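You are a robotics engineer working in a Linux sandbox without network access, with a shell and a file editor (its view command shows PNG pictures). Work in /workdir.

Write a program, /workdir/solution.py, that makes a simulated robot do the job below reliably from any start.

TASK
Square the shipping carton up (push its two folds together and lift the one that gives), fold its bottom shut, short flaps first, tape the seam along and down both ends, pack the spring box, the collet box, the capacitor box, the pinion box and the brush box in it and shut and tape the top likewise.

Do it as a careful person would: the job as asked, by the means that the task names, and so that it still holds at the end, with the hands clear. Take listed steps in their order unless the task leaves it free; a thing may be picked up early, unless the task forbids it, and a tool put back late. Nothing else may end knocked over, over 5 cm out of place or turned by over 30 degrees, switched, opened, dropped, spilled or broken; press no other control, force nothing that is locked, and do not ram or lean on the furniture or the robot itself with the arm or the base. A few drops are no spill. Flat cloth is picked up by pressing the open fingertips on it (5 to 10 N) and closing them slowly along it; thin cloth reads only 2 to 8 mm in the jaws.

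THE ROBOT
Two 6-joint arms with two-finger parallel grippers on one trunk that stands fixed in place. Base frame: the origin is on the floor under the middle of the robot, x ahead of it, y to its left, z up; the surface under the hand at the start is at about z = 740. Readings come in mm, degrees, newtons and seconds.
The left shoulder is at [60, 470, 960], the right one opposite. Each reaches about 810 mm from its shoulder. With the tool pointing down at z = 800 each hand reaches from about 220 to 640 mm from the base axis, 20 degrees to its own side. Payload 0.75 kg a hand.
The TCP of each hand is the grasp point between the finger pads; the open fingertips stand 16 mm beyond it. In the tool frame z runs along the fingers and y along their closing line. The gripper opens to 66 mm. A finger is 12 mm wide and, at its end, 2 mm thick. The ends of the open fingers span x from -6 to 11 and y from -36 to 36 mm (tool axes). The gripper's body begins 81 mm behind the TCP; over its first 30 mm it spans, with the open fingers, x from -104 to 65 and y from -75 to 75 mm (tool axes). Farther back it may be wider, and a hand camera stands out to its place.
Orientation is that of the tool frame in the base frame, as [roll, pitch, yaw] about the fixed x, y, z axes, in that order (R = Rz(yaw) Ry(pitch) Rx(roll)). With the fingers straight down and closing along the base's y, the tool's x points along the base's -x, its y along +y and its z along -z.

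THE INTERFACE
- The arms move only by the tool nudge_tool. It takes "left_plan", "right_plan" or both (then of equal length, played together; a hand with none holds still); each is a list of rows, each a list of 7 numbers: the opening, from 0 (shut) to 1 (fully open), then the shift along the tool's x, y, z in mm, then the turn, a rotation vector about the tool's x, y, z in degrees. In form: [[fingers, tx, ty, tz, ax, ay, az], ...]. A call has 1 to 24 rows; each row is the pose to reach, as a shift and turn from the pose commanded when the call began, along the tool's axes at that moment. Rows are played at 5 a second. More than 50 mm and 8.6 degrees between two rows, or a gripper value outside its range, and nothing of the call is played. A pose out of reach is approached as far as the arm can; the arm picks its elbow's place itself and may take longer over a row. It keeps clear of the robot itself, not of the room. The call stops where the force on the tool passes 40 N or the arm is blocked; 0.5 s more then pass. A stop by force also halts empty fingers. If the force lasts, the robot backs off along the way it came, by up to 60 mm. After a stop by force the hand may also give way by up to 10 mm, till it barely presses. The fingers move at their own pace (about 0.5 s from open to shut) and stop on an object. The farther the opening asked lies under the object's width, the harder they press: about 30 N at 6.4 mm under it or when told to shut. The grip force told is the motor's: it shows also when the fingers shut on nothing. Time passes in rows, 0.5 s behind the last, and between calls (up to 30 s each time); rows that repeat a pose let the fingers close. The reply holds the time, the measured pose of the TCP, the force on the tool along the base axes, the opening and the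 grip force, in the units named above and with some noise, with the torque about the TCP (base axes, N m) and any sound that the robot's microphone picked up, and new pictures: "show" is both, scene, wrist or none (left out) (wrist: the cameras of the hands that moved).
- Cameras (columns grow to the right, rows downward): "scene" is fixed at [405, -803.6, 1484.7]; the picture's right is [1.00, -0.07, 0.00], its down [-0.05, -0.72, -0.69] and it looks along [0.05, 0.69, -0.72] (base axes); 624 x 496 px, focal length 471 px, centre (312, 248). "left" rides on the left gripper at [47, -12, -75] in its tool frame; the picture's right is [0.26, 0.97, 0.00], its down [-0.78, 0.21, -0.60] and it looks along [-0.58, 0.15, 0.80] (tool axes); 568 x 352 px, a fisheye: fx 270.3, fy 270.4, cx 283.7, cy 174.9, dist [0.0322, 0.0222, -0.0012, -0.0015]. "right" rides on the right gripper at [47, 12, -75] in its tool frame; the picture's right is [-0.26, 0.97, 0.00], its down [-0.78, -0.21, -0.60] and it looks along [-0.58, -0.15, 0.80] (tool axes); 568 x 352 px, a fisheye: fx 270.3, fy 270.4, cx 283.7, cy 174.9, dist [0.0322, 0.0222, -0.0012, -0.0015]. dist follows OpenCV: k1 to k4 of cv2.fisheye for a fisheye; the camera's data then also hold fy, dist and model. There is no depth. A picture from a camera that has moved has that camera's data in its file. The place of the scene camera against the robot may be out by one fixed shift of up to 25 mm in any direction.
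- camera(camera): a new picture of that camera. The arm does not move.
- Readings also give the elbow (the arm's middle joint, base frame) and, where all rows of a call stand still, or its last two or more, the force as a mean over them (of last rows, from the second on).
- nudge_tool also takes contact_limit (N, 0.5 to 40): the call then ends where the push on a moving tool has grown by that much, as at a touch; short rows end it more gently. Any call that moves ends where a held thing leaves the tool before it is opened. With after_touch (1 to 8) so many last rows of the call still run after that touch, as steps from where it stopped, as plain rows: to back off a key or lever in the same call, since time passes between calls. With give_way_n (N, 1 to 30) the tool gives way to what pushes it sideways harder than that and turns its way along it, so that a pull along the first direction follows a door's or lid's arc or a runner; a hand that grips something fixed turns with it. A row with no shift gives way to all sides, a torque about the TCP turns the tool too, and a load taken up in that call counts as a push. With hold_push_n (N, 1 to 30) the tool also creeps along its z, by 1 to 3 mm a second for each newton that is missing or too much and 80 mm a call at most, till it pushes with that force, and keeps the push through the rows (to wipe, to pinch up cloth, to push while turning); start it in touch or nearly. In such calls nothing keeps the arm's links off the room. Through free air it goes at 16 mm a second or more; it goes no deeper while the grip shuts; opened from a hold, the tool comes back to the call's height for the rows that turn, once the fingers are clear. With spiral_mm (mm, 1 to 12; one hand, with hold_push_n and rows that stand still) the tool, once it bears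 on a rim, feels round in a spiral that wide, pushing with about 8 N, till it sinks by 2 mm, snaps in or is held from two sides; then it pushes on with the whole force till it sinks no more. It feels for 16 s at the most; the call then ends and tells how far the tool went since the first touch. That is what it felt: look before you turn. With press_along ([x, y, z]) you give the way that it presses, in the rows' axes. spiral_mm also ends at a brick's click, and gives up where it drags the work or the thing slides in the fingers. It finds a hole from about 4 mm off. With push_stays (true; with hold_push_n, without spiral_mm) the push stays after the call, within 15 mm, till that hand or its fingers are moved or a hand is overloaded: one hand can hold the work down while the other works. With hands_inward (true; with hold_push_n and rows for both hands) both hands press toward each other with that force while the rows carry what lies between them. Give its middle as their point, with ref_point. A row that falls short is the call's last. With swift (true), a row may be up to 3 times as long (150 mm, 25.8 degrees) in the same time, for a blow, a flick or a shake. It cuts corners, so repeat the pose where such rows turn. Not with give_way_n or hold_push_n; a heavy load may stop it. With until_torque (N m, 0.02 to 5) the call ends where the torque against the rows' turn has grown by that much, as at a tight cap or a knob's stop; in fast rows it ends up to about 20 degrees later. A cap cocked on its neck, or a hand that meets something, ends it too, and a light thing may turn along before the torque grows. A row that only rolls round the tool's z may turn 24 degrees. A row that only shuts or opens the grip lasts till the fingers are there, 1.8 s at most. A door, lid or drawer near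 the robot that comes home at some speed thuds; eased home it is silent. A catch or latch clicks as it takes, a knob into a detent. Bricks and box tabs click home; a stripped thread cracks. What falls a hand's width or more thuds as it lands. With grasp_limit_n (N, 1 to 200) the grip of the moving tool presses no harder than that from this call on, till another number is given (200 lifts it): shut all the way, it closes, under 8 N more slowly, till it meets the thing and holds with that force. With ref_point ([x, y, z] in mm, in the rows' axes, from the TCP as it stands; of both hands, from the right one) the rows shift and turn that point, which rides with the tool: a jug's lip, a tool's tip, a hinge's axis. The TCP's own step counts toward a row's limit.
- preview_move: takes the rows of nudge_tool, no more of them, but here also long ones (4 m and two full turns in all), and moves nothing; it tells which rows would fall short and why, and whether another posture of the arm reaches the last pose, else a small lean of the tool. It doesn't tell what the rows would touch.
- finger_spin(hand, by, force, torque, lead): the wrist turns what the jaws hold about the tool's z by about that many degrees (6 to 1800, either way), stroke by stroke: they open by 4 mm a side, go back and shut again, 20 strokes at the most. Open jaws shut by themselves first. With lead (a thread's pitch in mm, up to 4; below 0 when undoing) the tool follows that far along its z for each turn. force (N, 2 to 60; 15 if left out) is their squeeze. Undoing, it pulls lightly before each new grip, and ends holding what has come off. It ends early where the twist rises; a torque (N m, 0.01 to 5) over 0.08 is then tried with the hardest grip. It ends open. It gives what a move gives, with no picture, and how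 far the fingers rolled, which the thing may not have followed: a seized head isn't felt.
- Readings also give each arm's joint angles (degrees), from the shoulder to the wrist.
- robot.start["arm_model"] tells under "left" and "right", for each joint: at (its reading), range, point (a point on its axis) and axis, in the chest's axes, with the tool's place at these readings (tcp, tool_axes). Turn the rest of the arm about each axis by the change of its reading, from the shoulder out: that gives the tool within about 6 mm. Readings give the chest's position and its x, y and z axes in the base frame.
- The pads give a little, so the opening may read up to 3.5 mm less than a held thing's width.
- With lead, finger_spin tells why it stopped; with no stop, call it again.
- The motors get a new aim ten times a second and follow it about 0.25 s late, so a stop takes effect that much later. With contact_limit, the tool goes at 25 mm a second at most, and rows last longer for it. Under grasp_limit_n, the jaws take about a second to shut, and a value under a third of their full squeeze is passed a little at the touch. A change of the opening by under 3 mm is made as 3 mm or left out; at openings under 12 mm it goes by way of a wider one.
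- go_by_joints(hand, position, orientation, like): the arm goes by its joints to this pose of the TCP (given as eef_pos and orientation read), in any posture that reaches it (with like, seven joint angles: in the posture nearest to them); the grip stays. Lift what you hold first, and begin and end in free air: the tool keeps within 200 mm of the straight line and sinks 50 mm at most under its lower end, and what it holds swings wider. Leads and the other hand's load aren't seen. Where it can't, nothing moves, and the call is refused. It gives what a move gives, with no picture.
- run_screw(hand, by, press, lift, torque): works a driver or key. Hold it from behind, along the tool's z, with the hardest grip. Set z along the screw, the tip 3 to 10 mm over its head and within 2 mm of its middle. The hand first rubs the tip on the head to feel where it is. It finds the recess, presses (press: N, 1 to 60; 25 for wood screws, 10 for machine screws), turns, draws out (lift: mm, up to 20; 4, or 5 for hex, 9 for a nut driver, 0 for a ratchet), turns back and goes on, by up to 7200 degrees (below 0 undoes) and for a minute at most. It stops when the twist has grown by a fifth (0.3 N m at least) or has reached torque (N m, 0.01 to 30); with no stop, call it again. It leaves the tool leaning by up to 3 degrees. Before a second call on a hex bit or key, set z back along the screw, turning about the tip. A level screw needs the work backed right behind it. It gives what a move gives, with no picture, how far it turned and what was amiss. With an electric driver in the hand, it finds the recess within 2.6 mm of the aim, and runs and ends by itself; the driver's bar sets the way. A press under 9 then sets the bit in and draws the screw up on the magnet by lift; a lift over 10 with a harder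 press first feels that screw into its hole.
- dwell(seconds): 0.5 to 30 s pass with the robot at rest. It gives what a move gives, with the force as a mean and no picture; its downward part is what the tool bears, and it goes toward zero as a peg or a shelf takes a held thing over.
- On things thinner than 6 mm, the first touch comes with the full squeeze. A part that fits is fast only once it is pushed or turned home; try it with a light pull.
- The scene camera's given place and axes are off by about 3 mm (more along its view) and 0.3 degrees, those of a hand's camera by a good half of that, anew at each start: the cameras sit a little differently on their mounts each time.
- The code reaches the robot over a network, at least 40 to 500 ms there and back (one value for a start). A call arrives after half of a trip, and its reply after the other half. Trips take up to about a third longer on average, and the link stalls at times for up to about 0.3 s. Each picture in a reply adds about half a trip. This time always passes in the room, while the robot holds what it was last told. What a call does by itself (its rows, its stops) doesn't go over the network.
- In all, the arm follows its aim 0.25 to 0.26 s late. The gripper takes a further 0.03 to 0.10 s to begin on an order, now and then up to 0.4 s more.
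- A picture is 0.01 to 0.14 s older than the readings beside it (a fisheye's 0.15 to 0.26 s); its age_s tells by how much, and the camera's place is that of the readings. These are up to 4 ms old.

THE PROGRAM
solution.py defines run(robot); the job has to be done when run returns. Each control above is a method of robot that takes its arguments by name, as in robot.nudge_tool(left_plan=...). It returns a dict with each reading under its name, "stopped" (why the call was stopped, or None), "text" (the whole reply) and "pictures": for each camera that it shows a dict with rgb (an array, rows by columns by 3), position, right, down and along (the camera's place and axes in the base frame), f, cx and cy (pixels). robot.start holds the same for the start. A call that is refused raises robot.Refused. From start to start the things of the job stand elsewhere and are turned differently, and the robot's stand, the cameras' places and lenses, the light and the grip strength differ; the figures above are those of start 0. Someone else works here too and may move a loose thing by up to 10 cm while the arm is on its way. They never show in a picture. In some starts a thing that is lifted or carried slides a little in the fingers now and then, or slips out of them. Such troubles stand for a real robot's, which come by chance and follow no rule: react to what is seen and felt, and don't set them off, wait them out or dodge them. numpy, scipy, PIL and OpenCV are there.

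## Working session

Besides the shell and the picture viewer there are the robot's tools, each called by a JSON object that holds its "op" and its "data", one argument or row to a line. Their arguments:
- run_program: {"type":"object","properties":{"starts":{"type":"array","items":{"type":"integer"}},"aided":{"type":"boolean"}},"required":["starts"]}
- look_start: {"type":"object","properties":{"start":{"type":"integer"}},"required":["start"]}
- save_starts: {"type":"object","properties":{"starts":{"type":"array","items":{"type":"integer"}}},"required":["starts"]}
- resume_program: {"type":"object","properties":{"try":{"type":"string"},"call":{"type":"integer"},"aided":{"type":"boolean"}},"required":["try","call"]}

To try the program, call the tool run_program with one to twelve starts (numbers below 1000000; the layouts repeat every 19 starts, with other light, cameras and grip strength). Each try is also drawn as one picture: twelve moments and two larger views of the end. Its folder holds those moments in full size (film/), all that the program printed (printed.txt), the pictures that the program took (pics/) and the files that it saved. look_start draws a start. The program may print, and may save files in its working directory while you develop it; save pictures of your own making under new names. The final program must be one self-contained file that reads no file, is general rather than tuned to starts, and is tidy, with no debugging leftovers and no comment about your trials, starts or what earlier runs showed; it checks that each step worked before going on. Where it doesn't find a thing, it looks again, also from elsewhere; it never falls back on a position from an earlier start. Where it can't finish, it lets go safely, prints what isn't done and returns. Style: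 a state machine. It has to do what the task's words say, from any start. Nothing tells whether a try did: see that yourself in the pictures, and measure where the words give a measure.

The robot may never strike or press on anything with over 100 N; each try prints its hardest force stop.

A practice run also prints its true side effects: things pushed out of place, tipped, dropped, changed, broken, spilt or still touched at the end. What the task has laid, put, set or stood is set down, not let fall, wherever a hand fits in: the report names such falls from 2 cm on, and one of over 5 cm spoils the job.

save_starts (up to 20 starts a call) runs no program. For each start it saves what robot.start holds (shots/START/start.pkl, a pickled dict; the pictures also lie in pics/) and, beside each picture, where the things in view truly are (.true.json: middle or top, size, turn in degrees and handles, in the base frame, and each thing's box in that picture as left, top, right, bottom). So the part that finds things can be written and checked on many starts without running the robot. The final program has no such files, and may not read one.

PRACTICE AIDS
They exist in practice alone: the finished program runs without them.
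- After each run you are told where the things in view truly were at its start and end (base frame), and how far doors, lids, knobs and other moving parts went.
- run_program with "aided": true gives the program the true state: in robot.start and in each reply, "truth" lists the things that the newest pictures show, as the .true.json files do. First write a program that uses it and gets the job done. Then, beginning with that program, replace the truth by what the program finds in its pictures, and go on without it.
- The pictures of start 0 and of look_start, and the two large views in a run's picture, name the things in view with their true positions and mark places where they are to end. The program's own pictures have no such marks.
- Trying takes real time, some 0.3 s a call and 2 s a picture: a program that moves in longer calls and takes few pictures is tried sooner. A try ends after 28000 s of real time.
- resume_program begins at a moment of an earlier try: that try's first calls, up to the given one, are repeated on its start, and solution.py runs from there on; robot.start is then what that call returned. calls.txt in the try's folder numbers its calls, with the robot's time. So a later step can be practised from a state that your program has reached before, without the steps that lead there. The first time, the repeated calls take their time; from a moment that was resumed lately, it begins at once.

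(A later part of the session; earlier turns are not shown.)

{"op": "run_program", "data": {
  "starts": [1,2,3,4,7,8,11,13,14,15,16,17],
  "aided": true
}}

```text
start 1: the program ran to its end; ended at 338 s after 117 calls; force stops 0; side effects: none; picture: runs/099_start1/film.png
truly, at the start (base frame, mm): shipping carton middle [499.0, -151.0, 742.0], turned -73.0 degrees; spring box middle [354.0, 261.0, 753.0], turned -102.0 degrees; shipping carton inside top [458.0, -163.0, 818.0], turned -73.0 degrees; collet box middle [385.0, 162.0, 755.0], turned -50.0 degrees; capacitor box middle [387.0, 47.0, 756.0], turned 134.0 degrees; pinion box middle [475.0, 183.0, 758.0], turned 106.0 degrees; brush box middle [551.0, 96.0, 752.0], turned -33.0 degrees; shipping carton left bottom flap middle [410.0, -141.0, 748.0], turned to 0.0 degrees (shut 90.0, open 0.0); shipping carton front bottom flap middle [416.0, -176.0, 742.0], turned to 0.0 degrees (shut 90.0, open 0.0); shipping carton back bottom flap middle [458.0, -319.0, 751.0], turned to 0.0 degrees (shut 90.0, open 0.0); shipping carton left wall middle [489.0, -117.0, 748.0], turned to 2.0 degrees (shut 90.0, open 0.0); shipping carton back wall middle [541.0, -295.0, 751.0], turned to 178.0 degrees (shut 90.0, open 0.0); shipping carton left top flap middle [568.0, -94.0, 748.0], turned to 0.0 degrees (shut 90.0, open 0.0); shipping carton front top flap middle [581.0, -127.0, 742.0], turned to 0.0 degrees (shut 90.0, open 0.0); shipping carton back top flap middle [624.0, -270.0, 751.0], turned to 0.0 degrees (shut 90.0, open 0.0)
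truly, at the end (base frame, mm): shipping carton middle [499.0, -151.0, 742.0], turned -73.0 degrees; spring box middle [354.0, 261.0, 753.0], turned -102.0 degrees; shipping carton inside top [458.0, -163.0, 818.0], turned -73.0 degrees; collet box middle [385.0, 162.0, 755.0], turned -50.0 degrees; capacitor box middle [387.0, 47.0, 756.0], turned 134.0 degrees; pinion box middle [475.0, 183.0, 758.0], turned 106.0 degrees; brush box middle [551.0, 96.0, 752.0], turned -33.0 degrees; shipping carton back bottom flap middle [458.0, -319.0, 751.0], turned to 0.0 degrees (shut 90.0, open 0.0); shipping carton left wall middle [489.0, -117.0, 748.0], turned to 2.0 degrees (shut 90.0, open 0.0); shipping carton left bottom flap middle [410.0, -141.0, 748.0], turned to 0.0 degrees (shut 90.0, open 0.0); shipping carton left top flap middle [568.0, -94.0, 748.0], turned to 0.0 degrees (shut 90.0, open 0.0); shipping carton back wall middle [541.0, -295.0, 751.0], turned to 178.0 degrees (shut 90.0, open 0.0); shipping carton front bottom flap middle [416.0, -176.0, 742.0], turned to 0.0 degrees (shut 90.0, open 0.0); shipping carton front top flap middle [581.0, -127.0, 742.0], turned to 0.0 degrees (shut 90.0, open 0.0); shipping carton back top flap middle [624.0, -270.0, 751.0], turned to 0.0 degrees (shut 90.0, open 0.0); red tape gun middle [648.0, -522.0, 769.0], turned 11.0 degrees
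truly, parts that move: shipping carton left bottom flap turns from 90 (shut) to 0 (open) degrees: 0 at the start, 0 to 0 on the way, 0 at the end; shipping carton front bottom flap turns from 90 (shut) to 0 (open) degrees: 0 at the start, 0 to 0 on the way, 0 at the end; shipping carton back bottom flap turns from 90 (shut) to 0 (open) degrees: 0 at the start, 0 to 0 on the way, 0 at the end; shipping carton left wall turns from 90 (shut) to 0 (open) degrees: 2 at the start, 2 to 2 on the way, 2 at the end; shipping carton back wall turns from 90 (shut) to 0 (open) degrees: 178 at the start, 178 to 178 on the way, 178 at the end; shipping carton left top flap turns from 90 (shut) to 0 (open) degrees: 0 at the start, 0 to 0 on the way, 0 at the end; shipping carton front top flap turns from 90 (shut) to 0 (open) degrees: 0 at the start, 0 to 0 on the way, 0 at the end; shipping carton back top flap turns from 90 (shut) to 0 (open) degrees: 0 at the start, 0 to 0 on the way, 0 at the end
seek: a box is not in sight
seek: a box is not in sight
seek: a box is not in sight
seek: a box is not in sight
seek: a box is not in sight
seek: a box is not in sight
seek: a box is not in sight
seek: a box is not in sight
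Giving up at 'seek': the bottom is not shut and taped; the spring box is not packed; the collet box is not packed; the capacitor box is not 
end r=206 cpu=6

start 2: the program ran to its end; ended at 3033 s after 1235 calls; force stops 0; side effects: none; picture: runs/099_start2/film.png
truly, at the start (base frame, mm): shipping carton middle [418.0, -123.0, 742.0], turned -68.0 degrees; spring box middle [561.0, 25.0, 753.0], turned -179.0 degrees; shipping carton inside top [379.0, -138.0, 818.0], turned -68.0 degrees; collet box middle [368.0, 153.0, 755.0], turned -89.0 degrees; capacitor box middle [404.0, 54.0, 756.0], turned 13.0 degrees; pinion box middle [285.0, 187.0, 758.0], turned 83.0 degrees; brush box middle [524.0, 211.0, 752.0], turned -101.0 degrees; shipping carton left bottom flap middle [328.0, -121.0, 748.0], turned to 0.0 degrees (shut 90.0, open 0.0); shipping carton front bottom flap middle [338.0, -155.0, 742.0], turned to 0.0 degrees (shut 90.0, open 0.0); shipping carton left wall middle [405.0, -90.0, 748.0], turned to 2.0 degrees (shut 90.0, open 0.0); shipping carton back bottom flap middle [394.0, -294.0, 751.0], turned to 0.0 degrees (shut 90.0, open 0.0); shipping carton left top flap middle [481.0, -59.0, 748.0], turned to 0.0 degrees (shut 90.0, open 0.0); shipping carton back wall middle [474.0, -262.0, 751.0], turned to 178.0 degrees (shut 90.0, open 0.0); shipping carton front top flap middle [498.0, -90.0, 742.0], turned to 0.0 degrees (shut 90.0, open 0.0); shipping carton right bottom flap middle [411.0, -325.0, 744.0], turned to -0.0 degrees (shut 90.0, open 0.0); shipping carton right wall middle [487.0, -294.0, 744.0], turned to 2.0 degrees (shut 90.0, open 0.0)
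truly, at the end (base frame, mm): shipping carton middle [509.0, -110.0, 790.0], turned -45.0 degrees; shipping carton inside top [456.0, -164.0, 748.0], turned -45.0 degrees
truly, parts that move: shipping carton left bottom flap turns from 90 (shut) to 0 (open) degrees: 0 at the start, -2.5 to 143.5 on the way, 89.7 at the end; shipping carton front bottom flap turns from 90 (shut) to 0 (open) degrees: 0 at the start, -0.4 to 90.3 on the way, 90 at the end; shipping carton left wall turns from 90 (shut) to 0 (open) degrees: 2 at the start, 2 to 135 on the way, 87.5 at the end; shipping carton back bottom flap turns from 90 (shut) to 0 (open) degrees: 0 at the start, -8 to 90.3 on the way, 90 at the end; shipping carton left top flap turns from 90 (shut) to 0 (open) degrees: 0 at the start, -1.5 to 142.4 on the way, 90 at the end; shipping carton back wall turns from 90 (shut) to 0 (open) degrees: 178 at the start, 45 to 178 on the way, 92.5 at the end; shipping carton front top flap turns from 90 (shut) to 0 (open) degrees: 0 at the start, -100.7 to 90.3 on the way, 90.3 at the end; shipping carton right bottom flap turns from 90 (shut) to 0 (open) degrees: -0 at the start, -1.9 to 143.8 on the way, 89.7 at the end
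tape: the roller does not meet the carton
check_tape: the tape is not whole
tape: the roller does not meet the carton
check_tape: the tape is not whole
tape: the roller does not meet the carton
!! STOP 637 stopped in row 5 (left hand): the held thing left the tool; the commanded pose is now the measured one
pack: stopped in row 5 (left hand): the held thing left the tool; the commanded pose is now the measured one
tape: the roller does not meet the carton
check_tape: the tape is not whole
tape: the roller does not meet the carton
check_tape: the tape is not whole
The carton is packed, shut and taped.
end r=2269 cpu=134

start 3: the program ran to its end; ended at 2498 s after 1095 calls; force stops 0; side effects: none; picture: runs/099_start3/film.png
truly, at the start (base frame, mm): shipping carton middle [446.0, -96.0, 742.0], turned -85.0 degrees; spring box middle [297.0, 55.0, 753.0], turned -163.0 degrees; shipping carton inside top [404.0, -99.0, 818.0], turned -85.0 degrees; collet box middle [335.0, 126.0, 755.0], turned -10.0 degrees; capacitor box middle [292.0, -123.0, 756.0], turned 103.0 degrees; pinion box middle [427.0, 125.0, 758.0], turned 165.0 degrees; brush box middle [501.0, 120.0, 752.0], turned 69.0 degrees; shipping carton left bottom flap middle [361.0, -68.0, 748.0], turned to 0.0 degrees (shut 90.0, open 0.0); shipping carton left wall middle [443.0, -61.0, 748.0], turned to 2.0 degrees (shut 90.0, open 0.0); shipping carton front bottom flap middle [360.0, -103.0, 742.0], turned to 0.0 degrees (shut 90.0, open 0.0); shipping carton back bottom flap middle [373.0, -253.0, 751.0], turned to 0.0 degrees (shut 90.0, open 0.0); shipping carton left top flap middle [525.0, -54.0, 748.0], turned to 0.0 degrees (shut 90.0, open 0.0); shipping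 carton back wall middle [459.0, -245.0, 751.0], turned to 178.0 degrees (shut 90.0, open 0.0); shipping carton front top flap middle [532.0, -88.0, 742.0], turned to 0.0 degrees (shut 90.0, open 0.0); shipping carton back top flap middle [545.0, -238.0, 751.0], turned to 0.0 degrees (shut 90.0, open 0.0)
truly, at the end (base frame, mm): shipping carton middle [499.0, -111.0, 790.0], turned -45.0 degrees; shipping carton inside top [445.0, -165.0, 748.0], turned -45.0 degrees
truly, parts that move: shipping carton left bottom flap turns from 90 (shut) to 0 (open) degrees: 0 at the start, -2.4 to 145.9 on the way, 89.7 at the end; shipping carton left wall turns from 90 (shut) to 0 (open) degrees: 2 at the start, 2 to 132.7 on the way, 88 at the end; shipping carton front bottom flap turns from 90 (shut) to 0 (open) degrees: 0 at the start, -4.5 to 90.3 on the way, 90 at the end; shipping carton back bottom flap turns from 90 (shut) to 0 (open) degrees: 0 at the start, -10.8 to 90.3 on the way, 90 at the end; shipping carton left top flap turns from 90 (shut) to 0 (open) degrees: 0 at the start, -0.4 to 142.5 on the way, 90 at the end; shipping carton back wall turns from 90 (shut) to 0 (open) degrees: 178 at the start, 47.3 to 178 on the way, 92 at the end; shipping carton front top flap turns from 90 (shut) to 0 (open) degrees: 0 at the start, -88.5 to 90.3 on the way, 90.3 at the end; shipping carton back top flap turns from 90 (shut) to 0 (open) degrees: 0 at the start, -100 to 90.3 on the way, 90 at the end
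clear: the fingers have missed the pinion box
tape: the roller does not meet the carton
check_tape: the tape is not whole
!! STOP 301 stopped in row 15 (right hand): the held thing left the tool; the commanded pose is now the measured one
take_gun: stopped in row 15 (right hand): the held thing left the tool; the commanded pose is now the measured one
tape: the roller does not meet the carton
check_tape: the tape is not whole
tape: the roller does not meet the carton
check_tape: the tape is not whole
The carton is packed, shut and taped.
end r=1917 cpu=87

start 4: the program ran to its end; ended at 335 s after 117 calls; force stops 0; side effects: none; picture: runs/099_start4/film.png
truly, at the start (base frame, mm): shipping carton middle [471.0, -193.0, 742.0], turned -95.0 degrees; spring box middle [531.0, 100.0, 753.0], turned -130.0 degrees; shipping carton inside top [429.0, -190.0, 818.0], turned -95.0 degrees; collet box middle [452.0, 56.0, 755.0], turned 92.0 degrees; capacitor box middle [357.0, 45.0, 756.0], turned 25.0 degrees; pinion box middle [302.0, -48.0, 758.0], turned 63.0 degrees; brush box middle [323.0, 176.0, 752.0], turned -115.0 degrees; shipping carton front bottom flap middle [385.0, -186.0, 742.0], turned to 0.0 degrees (shut 90.0, open 0.0); shipping carton left bottom flap middle [392.0, -151.0, 748.0], turned to 0.0 degrees (shut 90.0, open 0.0); shipping carton back bottom flap middle [373.0, -335.0, 751.0], turned to 0.0 degrees (shut 90.0, open 0.0); shipping carton left wall middle [474.0, -158.0, 748.0], turned to 2.0 degrees (shut 90.0, open 0.0); shipping carton right bottom flap middle [374.0, -371.0, 744.0], turned to -0.0 degrees (shut 90.0, open 0.0); shipping carton back wall middle [459.0, -342.0, 751.0], turned to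 178.0 degrees (shut 90.0, open 0.0); shipping carton right wall middle [456.0, -378.0, 744.0], turned to 2.0 degrees (shut 90.0, open 0.0); shipping carton left top flap middle [556.0, -165.0, 748.0], turned to 0.0 degrees (shut 90.0, open 0.0); shipping carton front top flap middle [557.0, -200.0, 742.0], turned to 0.0 degrees (shut 90.0, open 0.0)
truly, at the end (base frame, mm): shipping carton middle [471.0, -193.0, 742.0], turned -95.0 degrees; spring box middle [531.0, 100.0, 753.0], turned -130.0 degrees; shipping carton inside top [429.0, -190.0, 818.0], turned -95.0 degrees; collet box middle [452.0, 56.0, 755.0], turned 92.0 degrees; capacitor box middle [357.0, 45.0, 756.0], turned 25.0 degrees; pinion box middle [302.0, -48.0, 758.0], turned 63.0 degrees; shipping carton right bottom flap middle [374.0, -371.0, 744.0], turned to -0.0 degrees (shut 90.0, open 0.0); shipping carton back bottom flap middle [373.0, -335.0, 751.0], turned to 0.0 degrees (shut 90.0, open 0.0); shipping carton right wall middle [456.0, -378.0, 744.0], turned to 2.0 degrees (shut 90.0, open 0.0); shipping carton back wall middle [459.0, -342.0, 751.0], turned to 178.0 degrees (shut 90.0, open 0.0); red tape gun middle [464.0, -599.0, 769.0], turned 22.0 degrees; shipping carton right top flap middle [538.0, -384.0, 744.0], turned to -0.0 degrees (shut 90.0, open 0.0); shipping carton back top flap middle [545.0, -349.0, 751.0], turned to 0.0 degrees (shut 90.0, open 0.0); shipping carton front bottom flap middle [385.0, -186.0, 742.0], turned to 0.0 degrees (shut 90.0, open 0.0); shipping carton left bottom flap middle [392.0, -151.0, 748.0], turned to 0.0 degrees (shut 90.0, open 0.0); shipping carton left wall middle [474.0, -158.0, 748.0], turned to 2.0 degrees (shut 90.0, open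 0.0)
truly, parts that move: shipping carton front bottom flap turns from 90 (shut) to 0 (open) degrees: 0 at the start, 0 to 0 on the way, 0 at the end; shipping carton left bottom flap turns from 90 (shut) to 0 (open) degrees: 0 at the start, 0 to 0 on the way, 0 at the end; shipping carton back bottom flap turns from 90 (shut) to 0 (open) degrees: 0 at the start, 0 to 0 on the way, 0 at the end; shipping carton left wall turns from 90 (shut) to 0 (open) degrees: 2 at the start, 2 to 2 on the way, 2 at the end; shipping carton right bottom flap turns from 90 (shut) to 0 (open) degrees: -0 at the start, -0 to -0 on the way, -0 at the end; shipping carton back wall turns from 90 (shut) to 0 (open) degrees: 178 at the start, 178 to 178 on the way, 178 at the end; shipping carton right wall turns from 90 (shut) to 0 (open) degrees: 2 at the start, 2 to 2 on the way, 2 at the end; shipping carton left top flap turns from 90 (shut) to 0 (open) degrees: 0 at the start, 0 to 0 on the way, 0 at the end
seek: a box is not in sight
seek: a box is not in sight
seek: a box is not in sight
seek: a box is not in sight
seek: a box is not in sight
seek: a box is not in sight
seek: a box is not in sight
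seek: a box is not in sight
Giving up at 'seek': the bottom is not shut and taped; the spring box is not packed; the collet box is not packed; the capacitor box is not 
end r=201 cpu=8

start 7: the program ran to its end; ended at 2749 s after 1045 calls; force stops 0; side effects: none; picture: runs/099_start7/film.png
truly, at the start (base frame, mm): spring box middle [344.0, 177.0, 753.0], turned -82.0 degrees; shipping carton inside top [431.0, -183.0, 818.0], turned -113.0 degrees; collet box middle [399.0, 8.0, 755.0], turned -98.0 degrees; capacitor box middle [473.0, 26.0, 756.0], turned -100.0 degrees; pinion box middle [307.0, 87.0, 758.0], turned -149.0 degrees; brush box middle [564.0, -20.0, 752.0], turned -151.0 degrees; shipping carton back bottom flap middle [332.0, -304.0, 751.0], turned to 0.0 degrees (shut 90.0, open 0.0); shipping carton front bottom flap middle [390.0, -166.0, 742.0], turned to 0.0 degrees (shut 90.0, open 0.0); shipping carton right bottom flap middle [323.0, -338.0, 744.0], turned to -0.0 degrees (shut 90.0, open 0.0); shipping carton back wall middle [412.0, -337.0, 751.0], turned to 178.0 degrees (shut 90.0, open 0.0); shipping carton left bottom flap middle [407.0, -135.0, 748.0], turned to 0.0 degrees (shut 90.0, open 0.0); shipping carton right wall middle [399.0, -370.0, 744.0], turned to 2.0 degrees (shut 90.0, open 0.0); shipping carton left wall middle [483.0, -167.0, 748.0], turned to 2.0 degrees (shut 90.0, open 0.0); shipping carton back top flap middle [492.0, -371.0, 751.0], turned to 0.0 degrees (shut 90.0, open 0.0); shipping carton right top flap middle [475.0, -401.0, 744.0], turned to -0.0 degrees (shut 90.0, open 0.0); shipping carton front top flap middle [549.0, -232.0, 742.0], turned to 0.0 degrees (shut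 90.0, open 0.0)
truly, at the end (base frame, mm): shipping carton middle [497.0, -100.0, 790.0], turned -43.0 degrees; shipping carton inside top [445.0, -156.0, 748.0], turned -43.0 degrees
truly, parts that move: shipping carton back bottom flap turns from 90 (shut) to 0 (open) degrees: 0 at the start, -8.1 to 90.4 on the way, 90 at the end; shipping carton front bottom flap turns from 90 (shut) to 0 (open) degrees: 0 at the start, -3 to 90.3 on the way, 90 at the end; shipping carton right bottom flap turns from 90 (shut) to 0 (open) degrees: -0 at the start, -4 to 145.5 on the way, 89.7 at the end; shipping carton back wall turns from 90 (shut) to 0 (open) degrees: 178 at the start, 45 to 178 on the way, 92.6 at the end; shipping carton left bottom flap turns from 90 (shut) to 0 (open) degrees: 0 at the start, -1.5 to 143.1 on the way, 89.7 at the end; shipping carton right wall turns from 90 (shut) to 0 (open) degrees: 2 at the start, 2 to 135 on the way, 87.4 at the end; shipping carton left wall turns from 90 (shut) to 0 (open) degrees: 2 at the start, 2 to 135 on the way, 87.4 at the end; shipping carton back top flap turns from 90 (shut) to 0 (open) degrees: 0 at the start, -96.7 to 90.3 on the way, 90.1 at the end
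tape: the roller does not meet the carton
check_tape: the tape is not whole
tape: the roller does not meet the carton
check_tape: the tape is not whole
tape: the roller does not meet the carton
!! STOP 941 stopped in row 8 (right hand): the held thing left the tool; the commanded pose is now the measured one
take_gun: stopped in row 8 (right hand): the held thing left the tool; the commanded pose is now the measured one
The carton is packed, shut and taped.
end r=2008 cpu=90

start 8: the program ran to its end; ended at 2222 s after 857 calls; force stops 0; side effects: none; picture: runs/099_start8/film.png
truly, at the start (base frame, mm): spring box middle [289.0, 111.0, 753.0], turned -153.0 degrees; shipping carton inside top [461.0, -147.0, 818.0], turned -84.0 degrees; collet box middle [384.0, 300.0, 755.0], turned -1.0 degrees; capacitor box middle [406.0, 57.0, 756.0], turned -128.0 degrees; pinion box middle [396.0, 176.0, 758.0], turned 40.0 degrees; brush box middle [547.0, 176.0, 752.0], turned -16.0 degrees; shipping carton left bottom flap middle [418.0, -116.0, 748.0], turned to 0.0 degrees (shut 90.0, open 0.0); shipping carton front bottom flap middle [417.0, -151.0, 742.0], turned to 0.0 degrees (shut 90.0, open 0.0); shipping carton back bottom flap middle [432.0, -300.0, 751.0], turned to 0.0 degrees (shut 90.0, open 0.0); shipping carton left wall middle [500.0, -108.0, 748.0], turned to 2.0 degrees (shut 90.0, open 0.0); shipping carton right bottom flap middle [439.0, -335.0, 744.0], turned to -0.0 degrees (shut 90.0, open 0.0); shipping carton back wall middle [518.0, -292.0, 751.0], turned to 178.0 degrees (shut 90.0, open 0.0); shipping carton right wall middle [521.0, -327.0, 744.0], turned to 2.0 degrees (shut 90.0, open 0.0); shipping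 carton left top flap middle [582.0, -99.0, 748.0], turned to 0.0 degrees (shut 90.0, open 0.0); shipping carton front top flap middle [589.0, -134.0, 742.0], turned to 0.0 degrees (shut 90.0, open 0.0)
truly, at the end (base frame, mm): shipping carton middle [499.0, -103.0, 790.0], turned -44.0 degrees; shipping carton inside top [445.0, -158.0, 748.0], turned -44.0 degrees
truly, parts that move: shipping carton left bottom flap turns from 90 (shut) to 0 (open) degrees: 0 at the start, -1.1 to 142.6 on the way, 89.7 at the end; shipping carton front bottom flap turns from 90 (shut) to 0 (open) degrees: 0 at the start, -0.9 to 90.3 on the way, 90 at the end; shipping carton back bottom flap turns from 90 (shut) to 0 (open) degrees: 0 at the start, -8.6 to 90.3 on the way, 90 at the end; shipping carton left wall turns from 90 (shut) to 0 (open) degrees: 2 at the start, 2 to 135 on the way, 88.2 at the end; shipping carton right bottom flap turns from 90 (shut) to 0 (open) degrees: -0 at the start, -3.1 to 145.3 on the way, 89.7 at the end; shipping carton back wall turns from 90 (shut) to 0 (open) degrees: 178 at the start, 45 to 178 on the way, 91.8 at the end; shipping carton right wall turns from 90 (shut) to 0 (open) degrees: 2 at the start, 2 to 135 on the way, 88.2 at the end; shipping carton left top flap turns from 90 (shut) to 0 (open) degrees: 0 at the start, -1.9 to 142.5 on the way, 90 at the end
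pack: the pinion box is not where it was
pack: the collet box has moved
pack: the capacitor box is not where it was
The carton is packed, shut and taped.
end r=1514 cpu=81

start 11: the program ran to its end; ended at 289 s after 122 calls; force stops 0; side effects: none; picture: runs/099_start11/film.png
truly, at the start (base frame, mm): shipping carton middle [456.0, -153.0, 742.0], turned -71.0 degrees; spring box middle [329.0, 196.0, 753.0], turned 74.0 degrees; shipping carton inside top [417.0, -167.0, 818.0], turned -71.0 degrees; collet box middle [425.0, 69.0, 755.0], turned 102.0 degrees; capacitor box middle [542.0, 163.0, 756.0], turned -89.0 degrees; pinion box middle [513.0, 307.0, 758.0], turned 4.0 degrees; brush box middle [552.0, 78.0, 752.0], turned 154.0 degrees; shipping carton back bottom flap middle [425.0, -324.0, 751.0], turned to 0.0 degrees (shut 90.0, open 0.0); shipping carton front bottom flap middle [375.0, -182.0, 742.0], turned to 0.0 degrees (shut 90.0, open 0.0); shipping carton left bottom flap middle [367.0, -148.0, 748.0], turned to 0.0 degrees (shut 90.0, open 0.0); shipping carton back wall middle [506.0, -295.0, 751.0], turned to 178.0 degrees (shut 90.0, open 0.0); shipping carton left wall middle [445.0, -120.0, 748.0], turned to 2.0 degrees (shut 90.0, open 0.0); shipping carton back top flap middle [588.0, -266.0, 751.0], turned to 0.0 degrees (shut 90.0, open 0.0); shipping carton front top flap middle [538.0, -125.0, 742.0], turned to 0.0 degrees (shut 90.0, open 0.0); shipping carton left top flap middle [522.0, -93.0, 748.0], turned to 0.0 degrees (shut 90.0, open 0.0); red tape gun middle [657.0, -518.0, 769.0], turned 24.0 degrees
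truly, at the end (base frame, mm): shipping carton middle [386.0, -195.0, 864.0], turned -44.0 degrees; spring box middle [329.0, 196.0, 753.0], turned 74.0 degrees; collet box middle [422.0, 259.0, 755.0], turned 1.0 degrees; capacitor box middle [542.0, 163.0, 756.0], turned -89.0 degrees; pinion box middle [513.0, 307.0, 758.0], turned 4.0 degrees; brush box middle [552.0, 78.0, 752.0], turned 154.0 degrees; shipping carton front bottom flap middle [386.0, -195.0, 950.0], turned to 0.1 degrees (shut 90.0, open 0.0); shipping carton left bottom flap middle [374.0, -81.0, 946.0], turned to 0.0 degrees (shut 90.0, open 0.0); shipping carton left wall middle [374.0, -81.0, 864.0], turned to 71.0 degrees (shut 90.0, open 0.0); shipping carton back bottom flap middle [524.0, -122.0, 950.0], turned to -4.7 degrees (shut 90.0, open 0.0); shipping carton right bottom flap middle [534.0, -237.0, 946.0], turned to 0.0 degrees (shut 90.0, open 0.0); shipping carton back wall middle [522.0, -124.0, 864.0], turned to 109.0 degrees (shut 90.0, open 0.0); shipping carton front top flap middle [386.0, -194.0, 778.0], turned to 1.5 degrees (shut 90.0, open 0.0); shipping carton left top flap middle [374.0, -81.0, 782.0], turned to 0.0 degrees (shut 90.0, open 0.0); shipping carton right wall middle [534.0, -237.0, 864.0], turned to 71.0 degrees (shut 90.0, open 0.0); shipping carton back top flap middle [522.0, -124.0, 778.0], turned to 0.8 degrees (shut 90.0, open 0.0)
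truly, parts that move: shipping carton back bottom flap turns from 90 (shut) to 0 (open) degrees: 0 at the start, -9.2 to 0.8 on the way, -4.7 at the end; shipping carton front bottom flap turns from 90 (shut) to 0 (open) degrees: 0 at the start, 0 to 0.1 on the way, 0.1 at the end; shipping carton left bottom flap turns from 90 (shut) to 0 (open) degrees: 0 at the start, 0 to 0 on the way, 0 at the end; shipping carton back wall turns from 90 (shut) to 0 (open) degrees: 178 at the start, 58.4 to 178 on the way, 109 at the end; shipping carton left wall turns from 90 (shut) to 0 (open) degrees: 2 at the start, 2 to 121.6 on the way, 71 at the end; shipping carton back top flap turns from 90 (shut) to 0 (open) degrees: 0 at the start, 0 to 0.8 on the way, 0.8 at the end; shipping carton front top flap turns from 90 (shut) to 0 (open) degrees: 0 at the start, 0 to 1.5 on the way, 1.5 at the end; shipping carton left top flap turns from 90 (shut) to 0 (open) degrees: 0 at the start, 0 to 0 on the way, 0 at the end
square_up: the right arm finds no way to do that there
square_up: the right arm finds no way to do that there
square_up: the right arm finds no way to do that there
square_up: the right arm finds no way to do that there
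square_up: the right arm finds no way to do that there
Giving up at 'square_up': the bottom is not shut and taped; the spring box is not packed; the collet box is not packed; the capacitor box is
end r=203 cpu=12

start 13: the program ran to its end; ended at 1754 s after 715 calls; force stops 0; side effects: none; picture: runs/099_start13/film.png
truly, at the start (base frame, mm): shipping carton middle [468.0, -157.0, 742.0], turned -81.0 degrees; spring box middle [299.0, 15.0, 753.0], turned -166.0 degrees; shipping carton inside top [426.0, -164.0, 818.0], turned -81.0 degrees; collet box middle [334.0, 137.0, 755.0], turned 130.0 degrees; capacitor box middle [383.0, 19.0, 756.0], turned -81.0 degrees; pinion box middle [474.0, 189.0, 758.0], turned -179.0 degrees; brush box middle [493.0, 88.0, 752.0], turned -100.0 degrees; shipping carton back bottom flap middle [406.0, -319.0, 751.0], turned to 0.0 degrees (shut 90.0, open 0.0); shipping carton front bottom flap middle [382.0, -171.0, 742.0], turned to 0.0 degrees (shut 90.0, open 0.0); shipping carton back wall middle [491.0, -305.0, 751.0], turned to 178.0 degrees (shut 90.0, open 0.0); shipping carton left bottom flap middle [381.0, -135.0, 748.0], turned to 0.0 degrees (shut 90.0, open 0.0); shipping carton left wall middle [462.0, -122.0, 748.0], turned to 2.0 degrees (shut 90.0, open 0.0); shipping carton back top flap middle [576.0, -292.0, 751.0], turned to 0.0 degrees (shut 90.0, open 0.0); shipping carton front top flap middle [553.0, -144.0, 742.0], turned to 0.0 degrees (shut 90.0, open 0.0); shipping carton left top flap middle [544.0, -110.0, 748.0], turned to 0.0 degrees (shut 90.0, open 0.0); red tape gun middle [552.0, -537.0, 769.0], turned 14.0 degrees
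truly, at the end (base frame, mm): shipping carton middle [406.0, -237.0, 864.0], turned -38.0 degrees; spring box middle [391.0, 186.0, 753.0], turned -180.0 degrees; shipping carton inside top [453.0, -177.0, 906.0], turned -38.0 degrees; collet box middle [334.0, 137.0, 755.0], turned 130.0 degrees; capacitor box middle [494.0, 305.0, 756.0], turned 180.0 degrees; pinion box middle [474.0, 189.0, 758.0], turned -179.0 degrees; brush box middle [416.0, 261.0, 752.0], turned -180.0 degrees; shipping carton front bottom flap middle [429.0, -207.0, 912.0], turned to 90.2 degrees (shut 90.0, open 0.0); shipping carton left bottom flap middle [396.0, -134.0, 908.0], turned to 89.9 degrees (shut 90.0, open 0.0); shipping carton left wall middle [367.0, -109.0, 864.0], turned to 88.2 degrees (shut 90.0, open 0.0); shipping carton back bottom flap middle [481.0, -149.0, 912.0], turned to 90.2 degrees (shut 90.0, open 0.0); shipping carton front top flap middle [406.0, -237.0, 778.0], turned to 0.7 degrees (shut 90.0, open 0.0); shipping carton left top flap middle [367.0, -109.0, 782.0], turned to -0.0 degrees (shut 90.0, open 0.0); shipping carton back wall middle [504.0, -119.0, 864.0], turned to 91.8 degrees (shut 90.0, open 0.0); shipping carton back top flap middle [504.0, -119.0, 778.0], turned to 0.0 degrees (shut 90.0, open 0.0)
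truly, parts that move: shipping carton back bottom flap turns from 90 (shut) to 0 (open) degrees: 0 at the start, -7.1 to 90.3 on the way, 90.2 at the end; shipping carton front bottom flap turns from 90 (shut) to 0 (open) degrees: 0 at the start, -2.3 to 90.3 on the way, 90.2 at the end; shipping carton back wall turns from 90 (shut) to 0 (open) degrees: 178 at the start, 45 to 178 on the way, 91.8 at the end; shipping carton left bottom flap turns from 90 (shut) to 0 (open) degrees: 0 at the start, -1.5 to 142.8 on the way, 89.9 at the end; shipping carton left wall turns from 90 (shut) to 0 (open) degrees: 2 at the start, 2 to 135 on the way, 88.2 at the end; shipping carton back top flap turns from 90 (shut) to 0 (open) degrees: 0 at the start, -4.6 to 4.5 on the way, 0 at the end; shipping carton front top flap turns from 90 (shut) to 0 (open) degrees: 0 at the start, -2.8 to 7.5 on the way, 0.7 at the end; shipping carton left top flap turns from 90 (shut) to 0 (open) degrees: 0 at the start, 0 to 0 on the way, -0 at the end
tape: the roller does not meet the carton
check_tape: the tape is not whole
tape: the roller does not meet the carton
check_tape: the tape is not whole
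tape: the roller does not meet the carton
check_tape: the tape is not whole
tape: the roller does not meet the carton
check_tape: the tape is not whole
tape: the roller does not meet the carton
check_tape: the tape is not whole
Giving up at 'take_gun': the bottom is not shut and taped; the spring box is not packed; the collet box is not packed; the capacitor box is 
end r=1281 cpu=48

start 14: the program ran to its end; ended at 1668 s after 712 calls; force stops 0; side effects: none; picture: runs/099_start14/film.png
truly, at the start (base frame, mm): spring box middle [302.0, 197.0, 753.0], turned 113.0 degrees; shipping carton inside top [420.0, -36.0, 818.0], turned -97.0 degrees; collet box middle [303.0, 300.0, 755.0], turned -41.0 degrees; capacitor box middle [405.0, 155.0, 756.0], turned -81.0 degrees; pinion box middle [529.0, 182.0, 758.0], turned 48.0 degrees; brush box middle [299.0, 96.0, 752.0], turned 173.0 degrees; shipping carton back bottom flap middle [359.0, -180.0, 751.0], turned to 0.0 degrees (shut 90.0, open 0.0); shipping carton front bottom flap middle [376.0, -31.0, 742.0], turned to 0.0 degrees (shut 90.0, open 0.0); shipping carton left bottom flap middle [384.0, 4.0, 748.0], turned to 0.0 degrees (shut 90.0, open 0.0); shipping carton right bottom flap middle [359.0, -215.0, 744.0], turned to -0.0 degrees (shut 90.0, open 0.0); shipping carton back wall middle [444.0, -190.0, 751.0], turned to 178.0 degrees (shut 90.0, open 0.0); shipping carton left wall middle [466.0, -6.0, 748.0], turned to 2.0 degrees (shut 90.0, open 0.0); shipping carton right wall middle [440.0, -225.0, 744.0], turned to 2.0 degrees (shut 90.0, open 0.0); shipping carton back top flap middle [530.0, -200.0, 751.0], turned to 0.0 degrees (shut 90.0, open 0.0);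 shipping carton left top flap middle [548.0, -15.0, 748.0], turned to 0.0 degrees (shut 90.0, open 0.0); shipping carton front top flap middle [547.0, -51.0, 742.0], turned to 0.0 degrees (shut 90.0, open 0.0)
truly, at the end (base frame, mm): shipping carton middle [404.0, -240.0, 864.0], turned -38.0 degrees; spring box middle [302.0, 197.0, 753.0], turned 113.0 degrees; shipping carton inside top [452.0, -180.0, 906.0], turned -38.0 degrees; collet box middle [303.0, 300.0, 755.0], turned -41.0 degrees; capacitor box middle [405.0, 155.0, 756.0], turned -81.0 degrees; pinion box middle [529.0, 182.0, 758.0], turned 48.0 degrees; brush box middle [416.0, 257.0, 752.0], turned -1.0 degrees; shipping carton front bottom flap middle [428.0, -210.0, 912.0], turned to 90.3 degrees (shut 90.0, open 0.0); shipping carton left bottom flap middle [395.0, -136.0, 908.0], turned to 90.0 degrees (shut 90.0, open 0.0); shipping carton left wall middle [366.0, -112.0, 864.0], turned to 88.4 degrees (shut 90.0, open 0.0); shipping carton back bottom flap middle [479.0, -152.0, 912.0], turned to 90.2 degrees (shut 90.0, open 0.0); shipping carton right bottom flap middle [512.0, -226.0, 908.0], turned to 90.0 degrees (shut 90.0, open 0.0); shipping carton front top flap middle [405.0, -239.0, 778.0], turned to 1.3 degrees (shut 90.0, open 0.0); shipping carton left top flap middle [366.0, -112.0, 782.0], turned to -0.0 degrees (shut 90.0, open 0.0); shipping carton back wall middle [503.0, -122.0, 864.0], turned to 91.6 degrees (shut 90.0, open 0.0); shipping carton right wall middle [541.0, -251.0, 864.0], turned to 88.4 degrees (shut 90.0, open 0.0)
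truly, parts that move: shipping carton back bottom flap turns from 90 (shut) to 0 (open) degrees: 0 at the start, -8.1 to 90.4 on the way, 90.2 at the end; shipping carton front bottom flap turns from 90 (shut) to 0 (open) degrees: 0 at the start, -3.3 to 90.3 on the way, 90.3 at the end; shipping carton left bottom flap turns from 90 (shut) to 0 (open) degrees: 0 at the start, -6.8 to 142.7 on the way, 90 at the end; shipping carton right bottom flap turns from 90 (shut) to 0 (open) degrees: -0 at the start, -3.6 to 142.4 on the way, 90 at the end; shipping carton back wall turns from 90 (shut) to 0 (open) degrees: 178 at the start, 45 to 178 on the way, 91.6 at the end; shipping carton left wall turns from 90 (shut) to 0 (open) degrees: 2 at the start, 2 to 135 on the way, 88.4 at the end; shipping carton right wall turns from 90 (shut) to 0 (open) degrees: 2 at the start, 2 to 135 on the way, 88.4 at the end; shipping carton back top flap turns from 90 (shut) to 0 (open) degrees: 0 at the start, -0.9 to 3.2 on the way, -0.9 at the end
tape: the roller does not meet the carton
check_tape: the tape is not whole
tape: the roller does not meet the carton
check_tape: the tape is not whole
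tape: the roller does not meet the carton
check_tape: the tape is not whole
tape: the roller does not meet the carton
check_tape: the tape is not whole
tape: the roller does not meet the carton
check_tape: the tape is not whole
Giving up at 'take_gun': the bottom is not shut and taped; the spring box is not packed; the collet box is not packed; the capacitor box is 
end r=1276 cpu=53

start 15: the program ran to its end; ended at 1653 s after 682 calls; force stops 0; side effects: none; picture: runs/099_start15/film.png
truly, at the start (base frame, mm): spring box middle [331.0, 90.0, 753.0], turned 2.0 degrees; shipping carton inside top [428.0, -155.0, 818.0], turned -75.0 degrees; collet box middle [566.0, 96.0, 755.0], turned 117.0 degrees; capacitor box middle [478.0, 195.0, 756.0], turned -23.0 degrees; pinion box middle [328.0, 183.0, 758.0], turned -26.0 degrees; brush box middle [438.0, 68.0, 752.0], turned 55.0 degrees; shipping carton left bottom flap middle [380.0, -131.0, 748.0], turned to 0.0 degrees (shut 90.0, open 0.0); shipping carton front bottom flap middle [385.0, -166.0, 742.0], turned to 0.0 degrees (shut 90.0, open 0.0); shipping carton left wall middle [459.0, -110.0, 748.0], turned to 2.0 degrees (shut 90.0, open 0.0); shipping carton back bottom flap middle [424.0, -311.0, 751.0], turned to 0.0 degrees (shut 90.0, open 0.0); shipping carton right bottom flap middle [437.0, -344.0, 744.0], turned to -0.0 degrees (shut 90.0, open 0.0); shipping carton back wall middle [507.0, -288.0, 751.0], turned to 178.0 degrees (shut 90.0, open 0.0); shipping carton left top flap middle [539.0, -88.0, 748.0], turned to 0.0 degrees (shut 90.0, open 0.0); shipping carton front top flap middle [552.0, -121.0, 742.0], turned to 0.0 degrees (shut 90.0, open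 0.0); shipping carton right wall middle [517.0, -322.0, 744.0], turned to 2.0 degrees (shut 90.0, open 0.0); shipping carton back top flap middle [591.0, -266.0, 751.0], turned to 0.0 degrees (shut 90.0, open 0.0)
truly, at the end (base frame, mm): shipping carton middle [400.0, -226.0, 864.0], turned -41.0 degrees; spring box middle [331.0, 90.0, 753.0], turned 2.0 degrees; shipping carton inside top [450.0, -168.0, 906.0], turned -41.0 degrees; collet box middle [566.0, 96.0, 755.0], turned 117.0 degrees; capacitor box middle [478.0, 195.0, 756.0], turned -23.0 degrees; pinion box middle [328.0, 183.0, 758.0], turned -26.0 degrees; brush box middle [422.0, 257.0, 752.0], turned 0.0 degrees; shipping carton front bottom flap middle [425.0, -197.0, 912.0], turned to 90.3 degrees (shut 90.0, open 0.0); shipping carton left bottom flap middle [396.0, -123.0, 908.0], turned to 90.0 degrees (shut 90.0, open 0.0); shipping carton left wall middle [368.0, -97.0, 864.0], turned to 87.5 degrees (shut 90.0, open 0.0); shipping carton back bottom flap middle [480.0, -143.0, 912.0], turned to 90.2 degrees (shut 90.0, open 0.0); shipping carton right bottom flap middle [509.0, -217.0, 908.0], turned to 90.0 degrees (shut 90.0, open 0.0); shipping carton front top flap middle [400.0, -226.0, 778.0], turned to 0.5 degrees (shut 90.0, open 0.0); shipping carton right wall middle [537.0, -243.0, 864.0], turned to 87.5 degrees (shut 90.0, open 0.0); shipping carton left top flap middle [368.0, -97.0, 782.0], turned to -0.0 degrees (shut 90.0, open 0.0); shipping carton back wall middle [505.0, -114.0, 864.0], turned to 92.5 degrees (shut 90.0, open 0.0)
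truly, parts that move: shipping carton left bottom flap turns from 90 (shut) to 0 (open) degrees: 0 at the start, -1.3 to 142.9 on the way, 90 at the end; shipping carton front bottom flap turns from 90 (shut) to 0 (open) degrees: 0 at the start, -4.5 to 90.4 on the way, 90.3 at the end; shipping carton left wall turns from 90 (shut) to 0 (open) degrees: 2 at the start, 2 to 132.2 on the way, 87.5 at the end; shipping carton back bottom flap turns from 90 (shut) to 0 (open) degrees: 0 at the start, -9.5 to 90.3 on the way, 90.2 at the end; shipping carton right bottom flap turns from 90 (shut) to 0 (open) degrees: -0 at the start, -0 to 146.7 on the way, 90 at the end; shipping carton back wall turns from 90 (shut) to 0 (open) degrees: 178 at the start, 47.8 to 178 on the way, 92.5 at the end; shipping carton left top flap turns from 90 (shut) to 0 (open) degrees: 0 at the start, 0 to 0 on the way, -0 at the end; shipping carton front top flap turns from 90 (shut) to 0 (open) degrees: 0 at the start, -0.8 to 6.1 on the way, 0.5 at the end
tape: the roller does not meet the carton
check_tape: the tape is not whole
tape: the roller does not meet the carton
check_tape: the tape is not whole
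tape: the roller does not meet the carton
check_tape: the tape is not whole
tape: the roller does not meet the carton
check_tape: the tape is not whole
tape: the roller does not meet the carton
check_tape: the tape is not whole
Giving up at 'take_gun': the bottom is not shut and taped; the spring box is not packed; the collet box is not packed; the capacitor box is 
end r=1220 cpu=48

start 16: the program ran to its end; ended at 358 s after 144 calls; force stops 0; side effects: none; picture: runs/099_start16/film.png
truly, at the start (base frame, mm): shipping carton middle [496.0, -186.0, 742.0], turned -73.0 degrees; spring box middle [493.0, 232.0, 753.0], turned -134.0 degrees; shipping carton inside top [456.0, -198.0, 818.0], turned -73.0 degrees; collet box middle [298.0, 104.0, 755.0], turned 137.0 degrees; capacitor box middle [464.0, 4.0, 756.0], turned 71.0 degrees; pinion box middle [289.0, 193.0, 758.0], turned 21.0 degrees; brush box middle [348.0, -7.0, 752.0], turned -83.0 degrees; shipping carton front bottom flap middle [414.0, -211.0, 742.0], turned to 0.0 degrees (shut 90.0, open 0.0); shipping carton left bottom flap middle [407.0, -177.0, 748.0], turned to 0.0 degrees (shut 90.0, open 0.0); shipping carton back bottom flap middle [458.0, -355.0, 751.0], turned to 0.0 degrees (shut 90.0, open 0.0); shipping carton left wall middle [486.0, -152.0, 748.0], turned to 2.0 degrees (shut 90.0, open 0.0); shipping carton back wall middle [540.0, -329.0, 751.0], turned to 178.0 degrees (shut 90.0, open 0.0); shipping carton left top flap middle [565.0, -128.0, 748.0], turned to 0.0 degrees (shut 90.0, open 0.0); shipping carton front top flap middle [579.0, -161.0, 742.0], turned to 0.0 degrees (shut 90.0, open 0.0); shipping carton back top flap middle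 [623.0, -304.0, 751.0], turned to 0.0 degrees (shut 90.0, open 0.0)
truly, at the end (base frame, mm): shipping carton middle [373.0, -192.0, 864.0], turned -43.0 degrees; spring box middle [493.0, 232.0, 753.0], turned -134.0 degrees; shipping carton inside top [425.0, -136.0, 906.0], turned -43.0 degrees; collet box middle [298.0, 104.0, 755.0], turned 137.0 degrees; capacitor box middle [419.0, 258.0, 756.0], turned 0.0 degrees; pinion box middle [289.0, 193.0, 758.0], turned 21.0 degrees; brush box middle [415.0, 183.0, 752.0], turned 180.0 degrees; shipping carton left bottom flap middle [358.0, -77.0, 946.0], turned to -1.5 degrees (shut 90.0, open 0.0); shipping carton front bottom flap middle [374.0, -192.0, 950.0], turned to 0.4 degrees (shut 90.0, open 0.0); shipping carton back bottom flap middle [508.0, -115.0, 950.0], turned to -2.2 degrees (shut 90.0, open 0.0); shipping carton left wall middle [358.0, -78.0, 864.0], turned to 71.6 degrees (shut 90.0, open 0.0); shipping carton right bottom flap middle [522.0, -231.0, 946.0], turned to -0.0 degrees (shut 90.0, open 0.0); shipping carton back wall middle [507.0, -117.0, 864.0], turned to 108.4 degrees (shut 90.0, open 0.0); shipping carton left top flap middle [358.0, -78.0, 782.0], turned to 0.0 degrees (shut 90.0, open 0.0); shipping carton right wall middle [522.0, -230.0, 864.0], turned to 71.6 degrees (shut 90.0, open 0.0); shipping carton front top flap middle [374.0, -191.0, 778.0], turned to 1.8 degrees (shut 90.0, open 0.0)
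truly, parts that move: shipping carton front bottom flap turns from 90 (shut) to 0 (open) degrees: 0 at the start, 0 to 0.4 on the way, 0.4 at the end; shipping carton left bottom flap turns from 90 (shut) to 0 (open) degrees: 0 at the start, -1.5 to 0 on the way, -1.5 at the end; shipping carton back bottom flap turns from 90 (shut) to 0 (open) degrees: 0 at the start, -9.4 to 0.7 on the way, -2.2 at the end; shipping carton left wall turns from 90 (shut) to 0 (open) degrees: 2 at the start, 2 to 124.8 on the way, 71.6 at the end; shipping carton back wall turns from 90 (shut) to 0 (open) degrees: 178 at the start, 55.2 to 178 on the way, 108.4 at the end; shipping carton left top flap turns from 90 (shut) to 0 (open) degrees: 0 at the start, 0 to 0 on the way, 0 at the end; shipping carton front top flap turns from 90 (shut) to 0 (open) degrees: 0 at the start, 0 to 1.8 on the way, 1.8 at the end; shipping carton back top flap turns from 90 (shut) to 0 (open) degrees: 0 at the start, 0 to 0 on the way, -0 at the end
!! 140 left hand out of reach, approached as far as the arm can: row 16 (row 16: the arm would meet the other arm; short by 11.0 mm and 2.0 
square_up: the arms would meet
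!! 141 left hand out of reach, approached as far as the arm can: row 1 (row 1: the arm would meet the other arm; short by 23.0 mm and 3.0 de
square_up: the arms would meet
!! 142 left hand out of reach, approached as far as the arm can: row 1 (row 1: the arm would meet the other arm; short by 21.0 mm and 3.0 de
square_up: the arms would meet
!! 143 left hand out of reach, approached as far as the arm can: row 1 (row 1: the arm would meet the other arm; short by 22.0 mm and 3.0 de
square_up: the arms would meet
!! 144 left hand out of reach, approached as far as the arm can: row 1 (row 1: the arm would meet the other arm; short by 23.0 mm and 3.0 de
square_up: the arms would meet
Giving up at 'square_up': the bottom is not shut and taped; the spring box is not packed; the collet box is not packed; the capacitor box is
end r=236 cpu=12

start 17: the program ran to its end; ended at 1779 s after 688 calls; force stops 0; side effects: none; picture: runs/099_start17/film.png
truly, at the start (base frame, mm): shipping carton middle [362.0, -101.0, 742.0], turned -66.0 degrees; spring box middle [317.0, 106.0, 753.0], turned -157.0 degrees; shipping carton inside top [323.0, -118.0, 818.0], turned -66.0 degrees; collet box middle [554.0, 73.0, 755.0], turned -72.0 degrees; capacitor box middle [430.0, 112.0, 756.0], turned -74.0 degrees; pinion box middle [512.0, 170.0, 758.0], turned 71.0 degrees; brush box middle [421.0, 228.0, 752.0], turned 12.0 degrees; shipping carton left top flap middle [423.0, -36.0, 748.0], turned to 0.0 degrees (shut 90.0, open 0.0); shipping carton left wall middle [347.0, -69.0, 748.0], turned to 2.0 degrees (shut 90.0, open 0.0); shipping carton front top flap middle [440.0, -66.0, 742.0], turned to 0.0 degrees (shut 90.0, open 0.0); shipping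 carton left bottom flap middle [272.0, -103.0, 748.0], turned to 0.0 degrees (shut 90.0, open 0.0); shipping carton front bottom flap middle [283.0, -136.0, 742.0], turned to 0.0 degrees (shut 90.0, open 0.0); shipping carton back bottom flap middle [344.0, -273.0, 751.0], turned to 0.0 degrees (shut 90.0, open 0.0); shipping carton back wall middle [423.0, -238.0, 751.0], turned to 178.0 degrees (shut 90.0, open 0.0); shipping carton right bottom flap middle [362.0, -304.0, 744.0], turned to -0.0 degrees (shut 90.0, open 0.0); shipping carton right wall middle [437.0, -270.0, 744.0], turned to 2.0 degrees (shut 90.0, open 0.0)
truly, at the end (base frame, mm): shipping carton middle [394.0, -219.0, 864.0], turned -41.0 degrees; spring box middle [317.0, 106.0, 753.0], turned -157.0 degrees; shipping carton inside top [445.0, -162.0, 906.0], turned -41.0 degrees; collet box middle [330.0, 259.0, 755.0], turned -179.0 degrees; capacitor box middle [416.0, 305.0, 756.0], turned -180.0 degrees; pinion box middle [512.0, 170.0, 758.0], turned 71.0 degrees; brush box middle [421.0, 228.0, 752.0], turned 12.0 degrees; shipping carton front bottom flap middle [419.0, -191.0, 912.0], turned to 90.3 degrees (shut 90.0, open 0.0); shipping carton left bottom flap middle [391.0, -116.0, 908.0], turned to 90.0 degrees (shut 90.0, open 0.0); shipping carton left wall middle [363.0, -90.0, 864.0], turned to 87.7 degrees (shut 90.0, open 0.0); shipping carton back bottom flap middle [475.0, -136.0, 912.0], turned to 90.2 degrees (shut 90.0, open 0.0); shipping carton right bottom flap middle [503.0, -211.0, 908.0], turned to 90.0 degrees (shut 90.0, open 0.0); shipping carton front top flap middle [395.0, -219.0, 778.0], turned to 1.0 degrees (shut 90.0, open 0.0); shipping carton right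 wall middle [531.0, -237.0, 864.0], turned to 87.7 degrees (shut 90.0, open 0.0); shipping carton back wall middle [500.0, -108.0, 864.0], turned to 92.3 degrees (shut 90.0, open 0.0); shipping carton left top flap middle [363.0, -90.0, 782.0], turned to -0.0 degrees (shut 90.0, open 0.0)
truly, parts that move: shipping carton left top flap turns from 90 (shut) to 0 (open) degrees: 0 at the start, 0 to 0 on the way, -0 at the end; shipping carton left wall turns from 90 (shut) to 0 (open) degrees: 2 at the start, 2 to 134.1 on the way, 87.7 at the end; shipping carton front top flap turns from 90 (shut) to 0 (open) degrees: 0 at the start, -1.5 to 6.2 on the way, 1 at the end; shipping carton left bottom flap turns from 90 (shut) to 0 (open) degrees: 0 at the start, 0 to 142.6 on the way, 90 at the end; shipping carton front bottom flap turns from 90 (shut) to 0 (open) degrees: 0 at the start, -1.5 to 90.3 on the way, 90.3 at the end; shipping carton back bottom flap turns from 90 (shut) to 0 (open) degrees: 0 at the start, -6.8 to 90.4 on the way, 90.2 at the end; shipping carton back wall turns from 90 (shut) to 0 (open) degrees: 178 at the start, 45.9 to 178 on the way, 92.3 at the end; shipping carton right bottom flap turns from 90 (shut) to 0 (open) degrees: -0 at the start, -0 to 142.6 on the way, 90 at the end
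tape: the roller does not meet the carton
check_tape: the tape is not whole
tape: the roller does not meet the carton
check_tape: the tape is not whole
tape: the roller does not meet the carton
check_tape: the tape is not whole
tape: the roller does not meet the carton
check_tape: the tape is not whole
tape: the roller does not meet the carton
check_tape: the tape is not whole
Giving up at 'take_gun': the bottom is not shut and taped; the spring box is not packed; the collet box is not packed; the capacitor box is 
end r=1277 cpu=46
```

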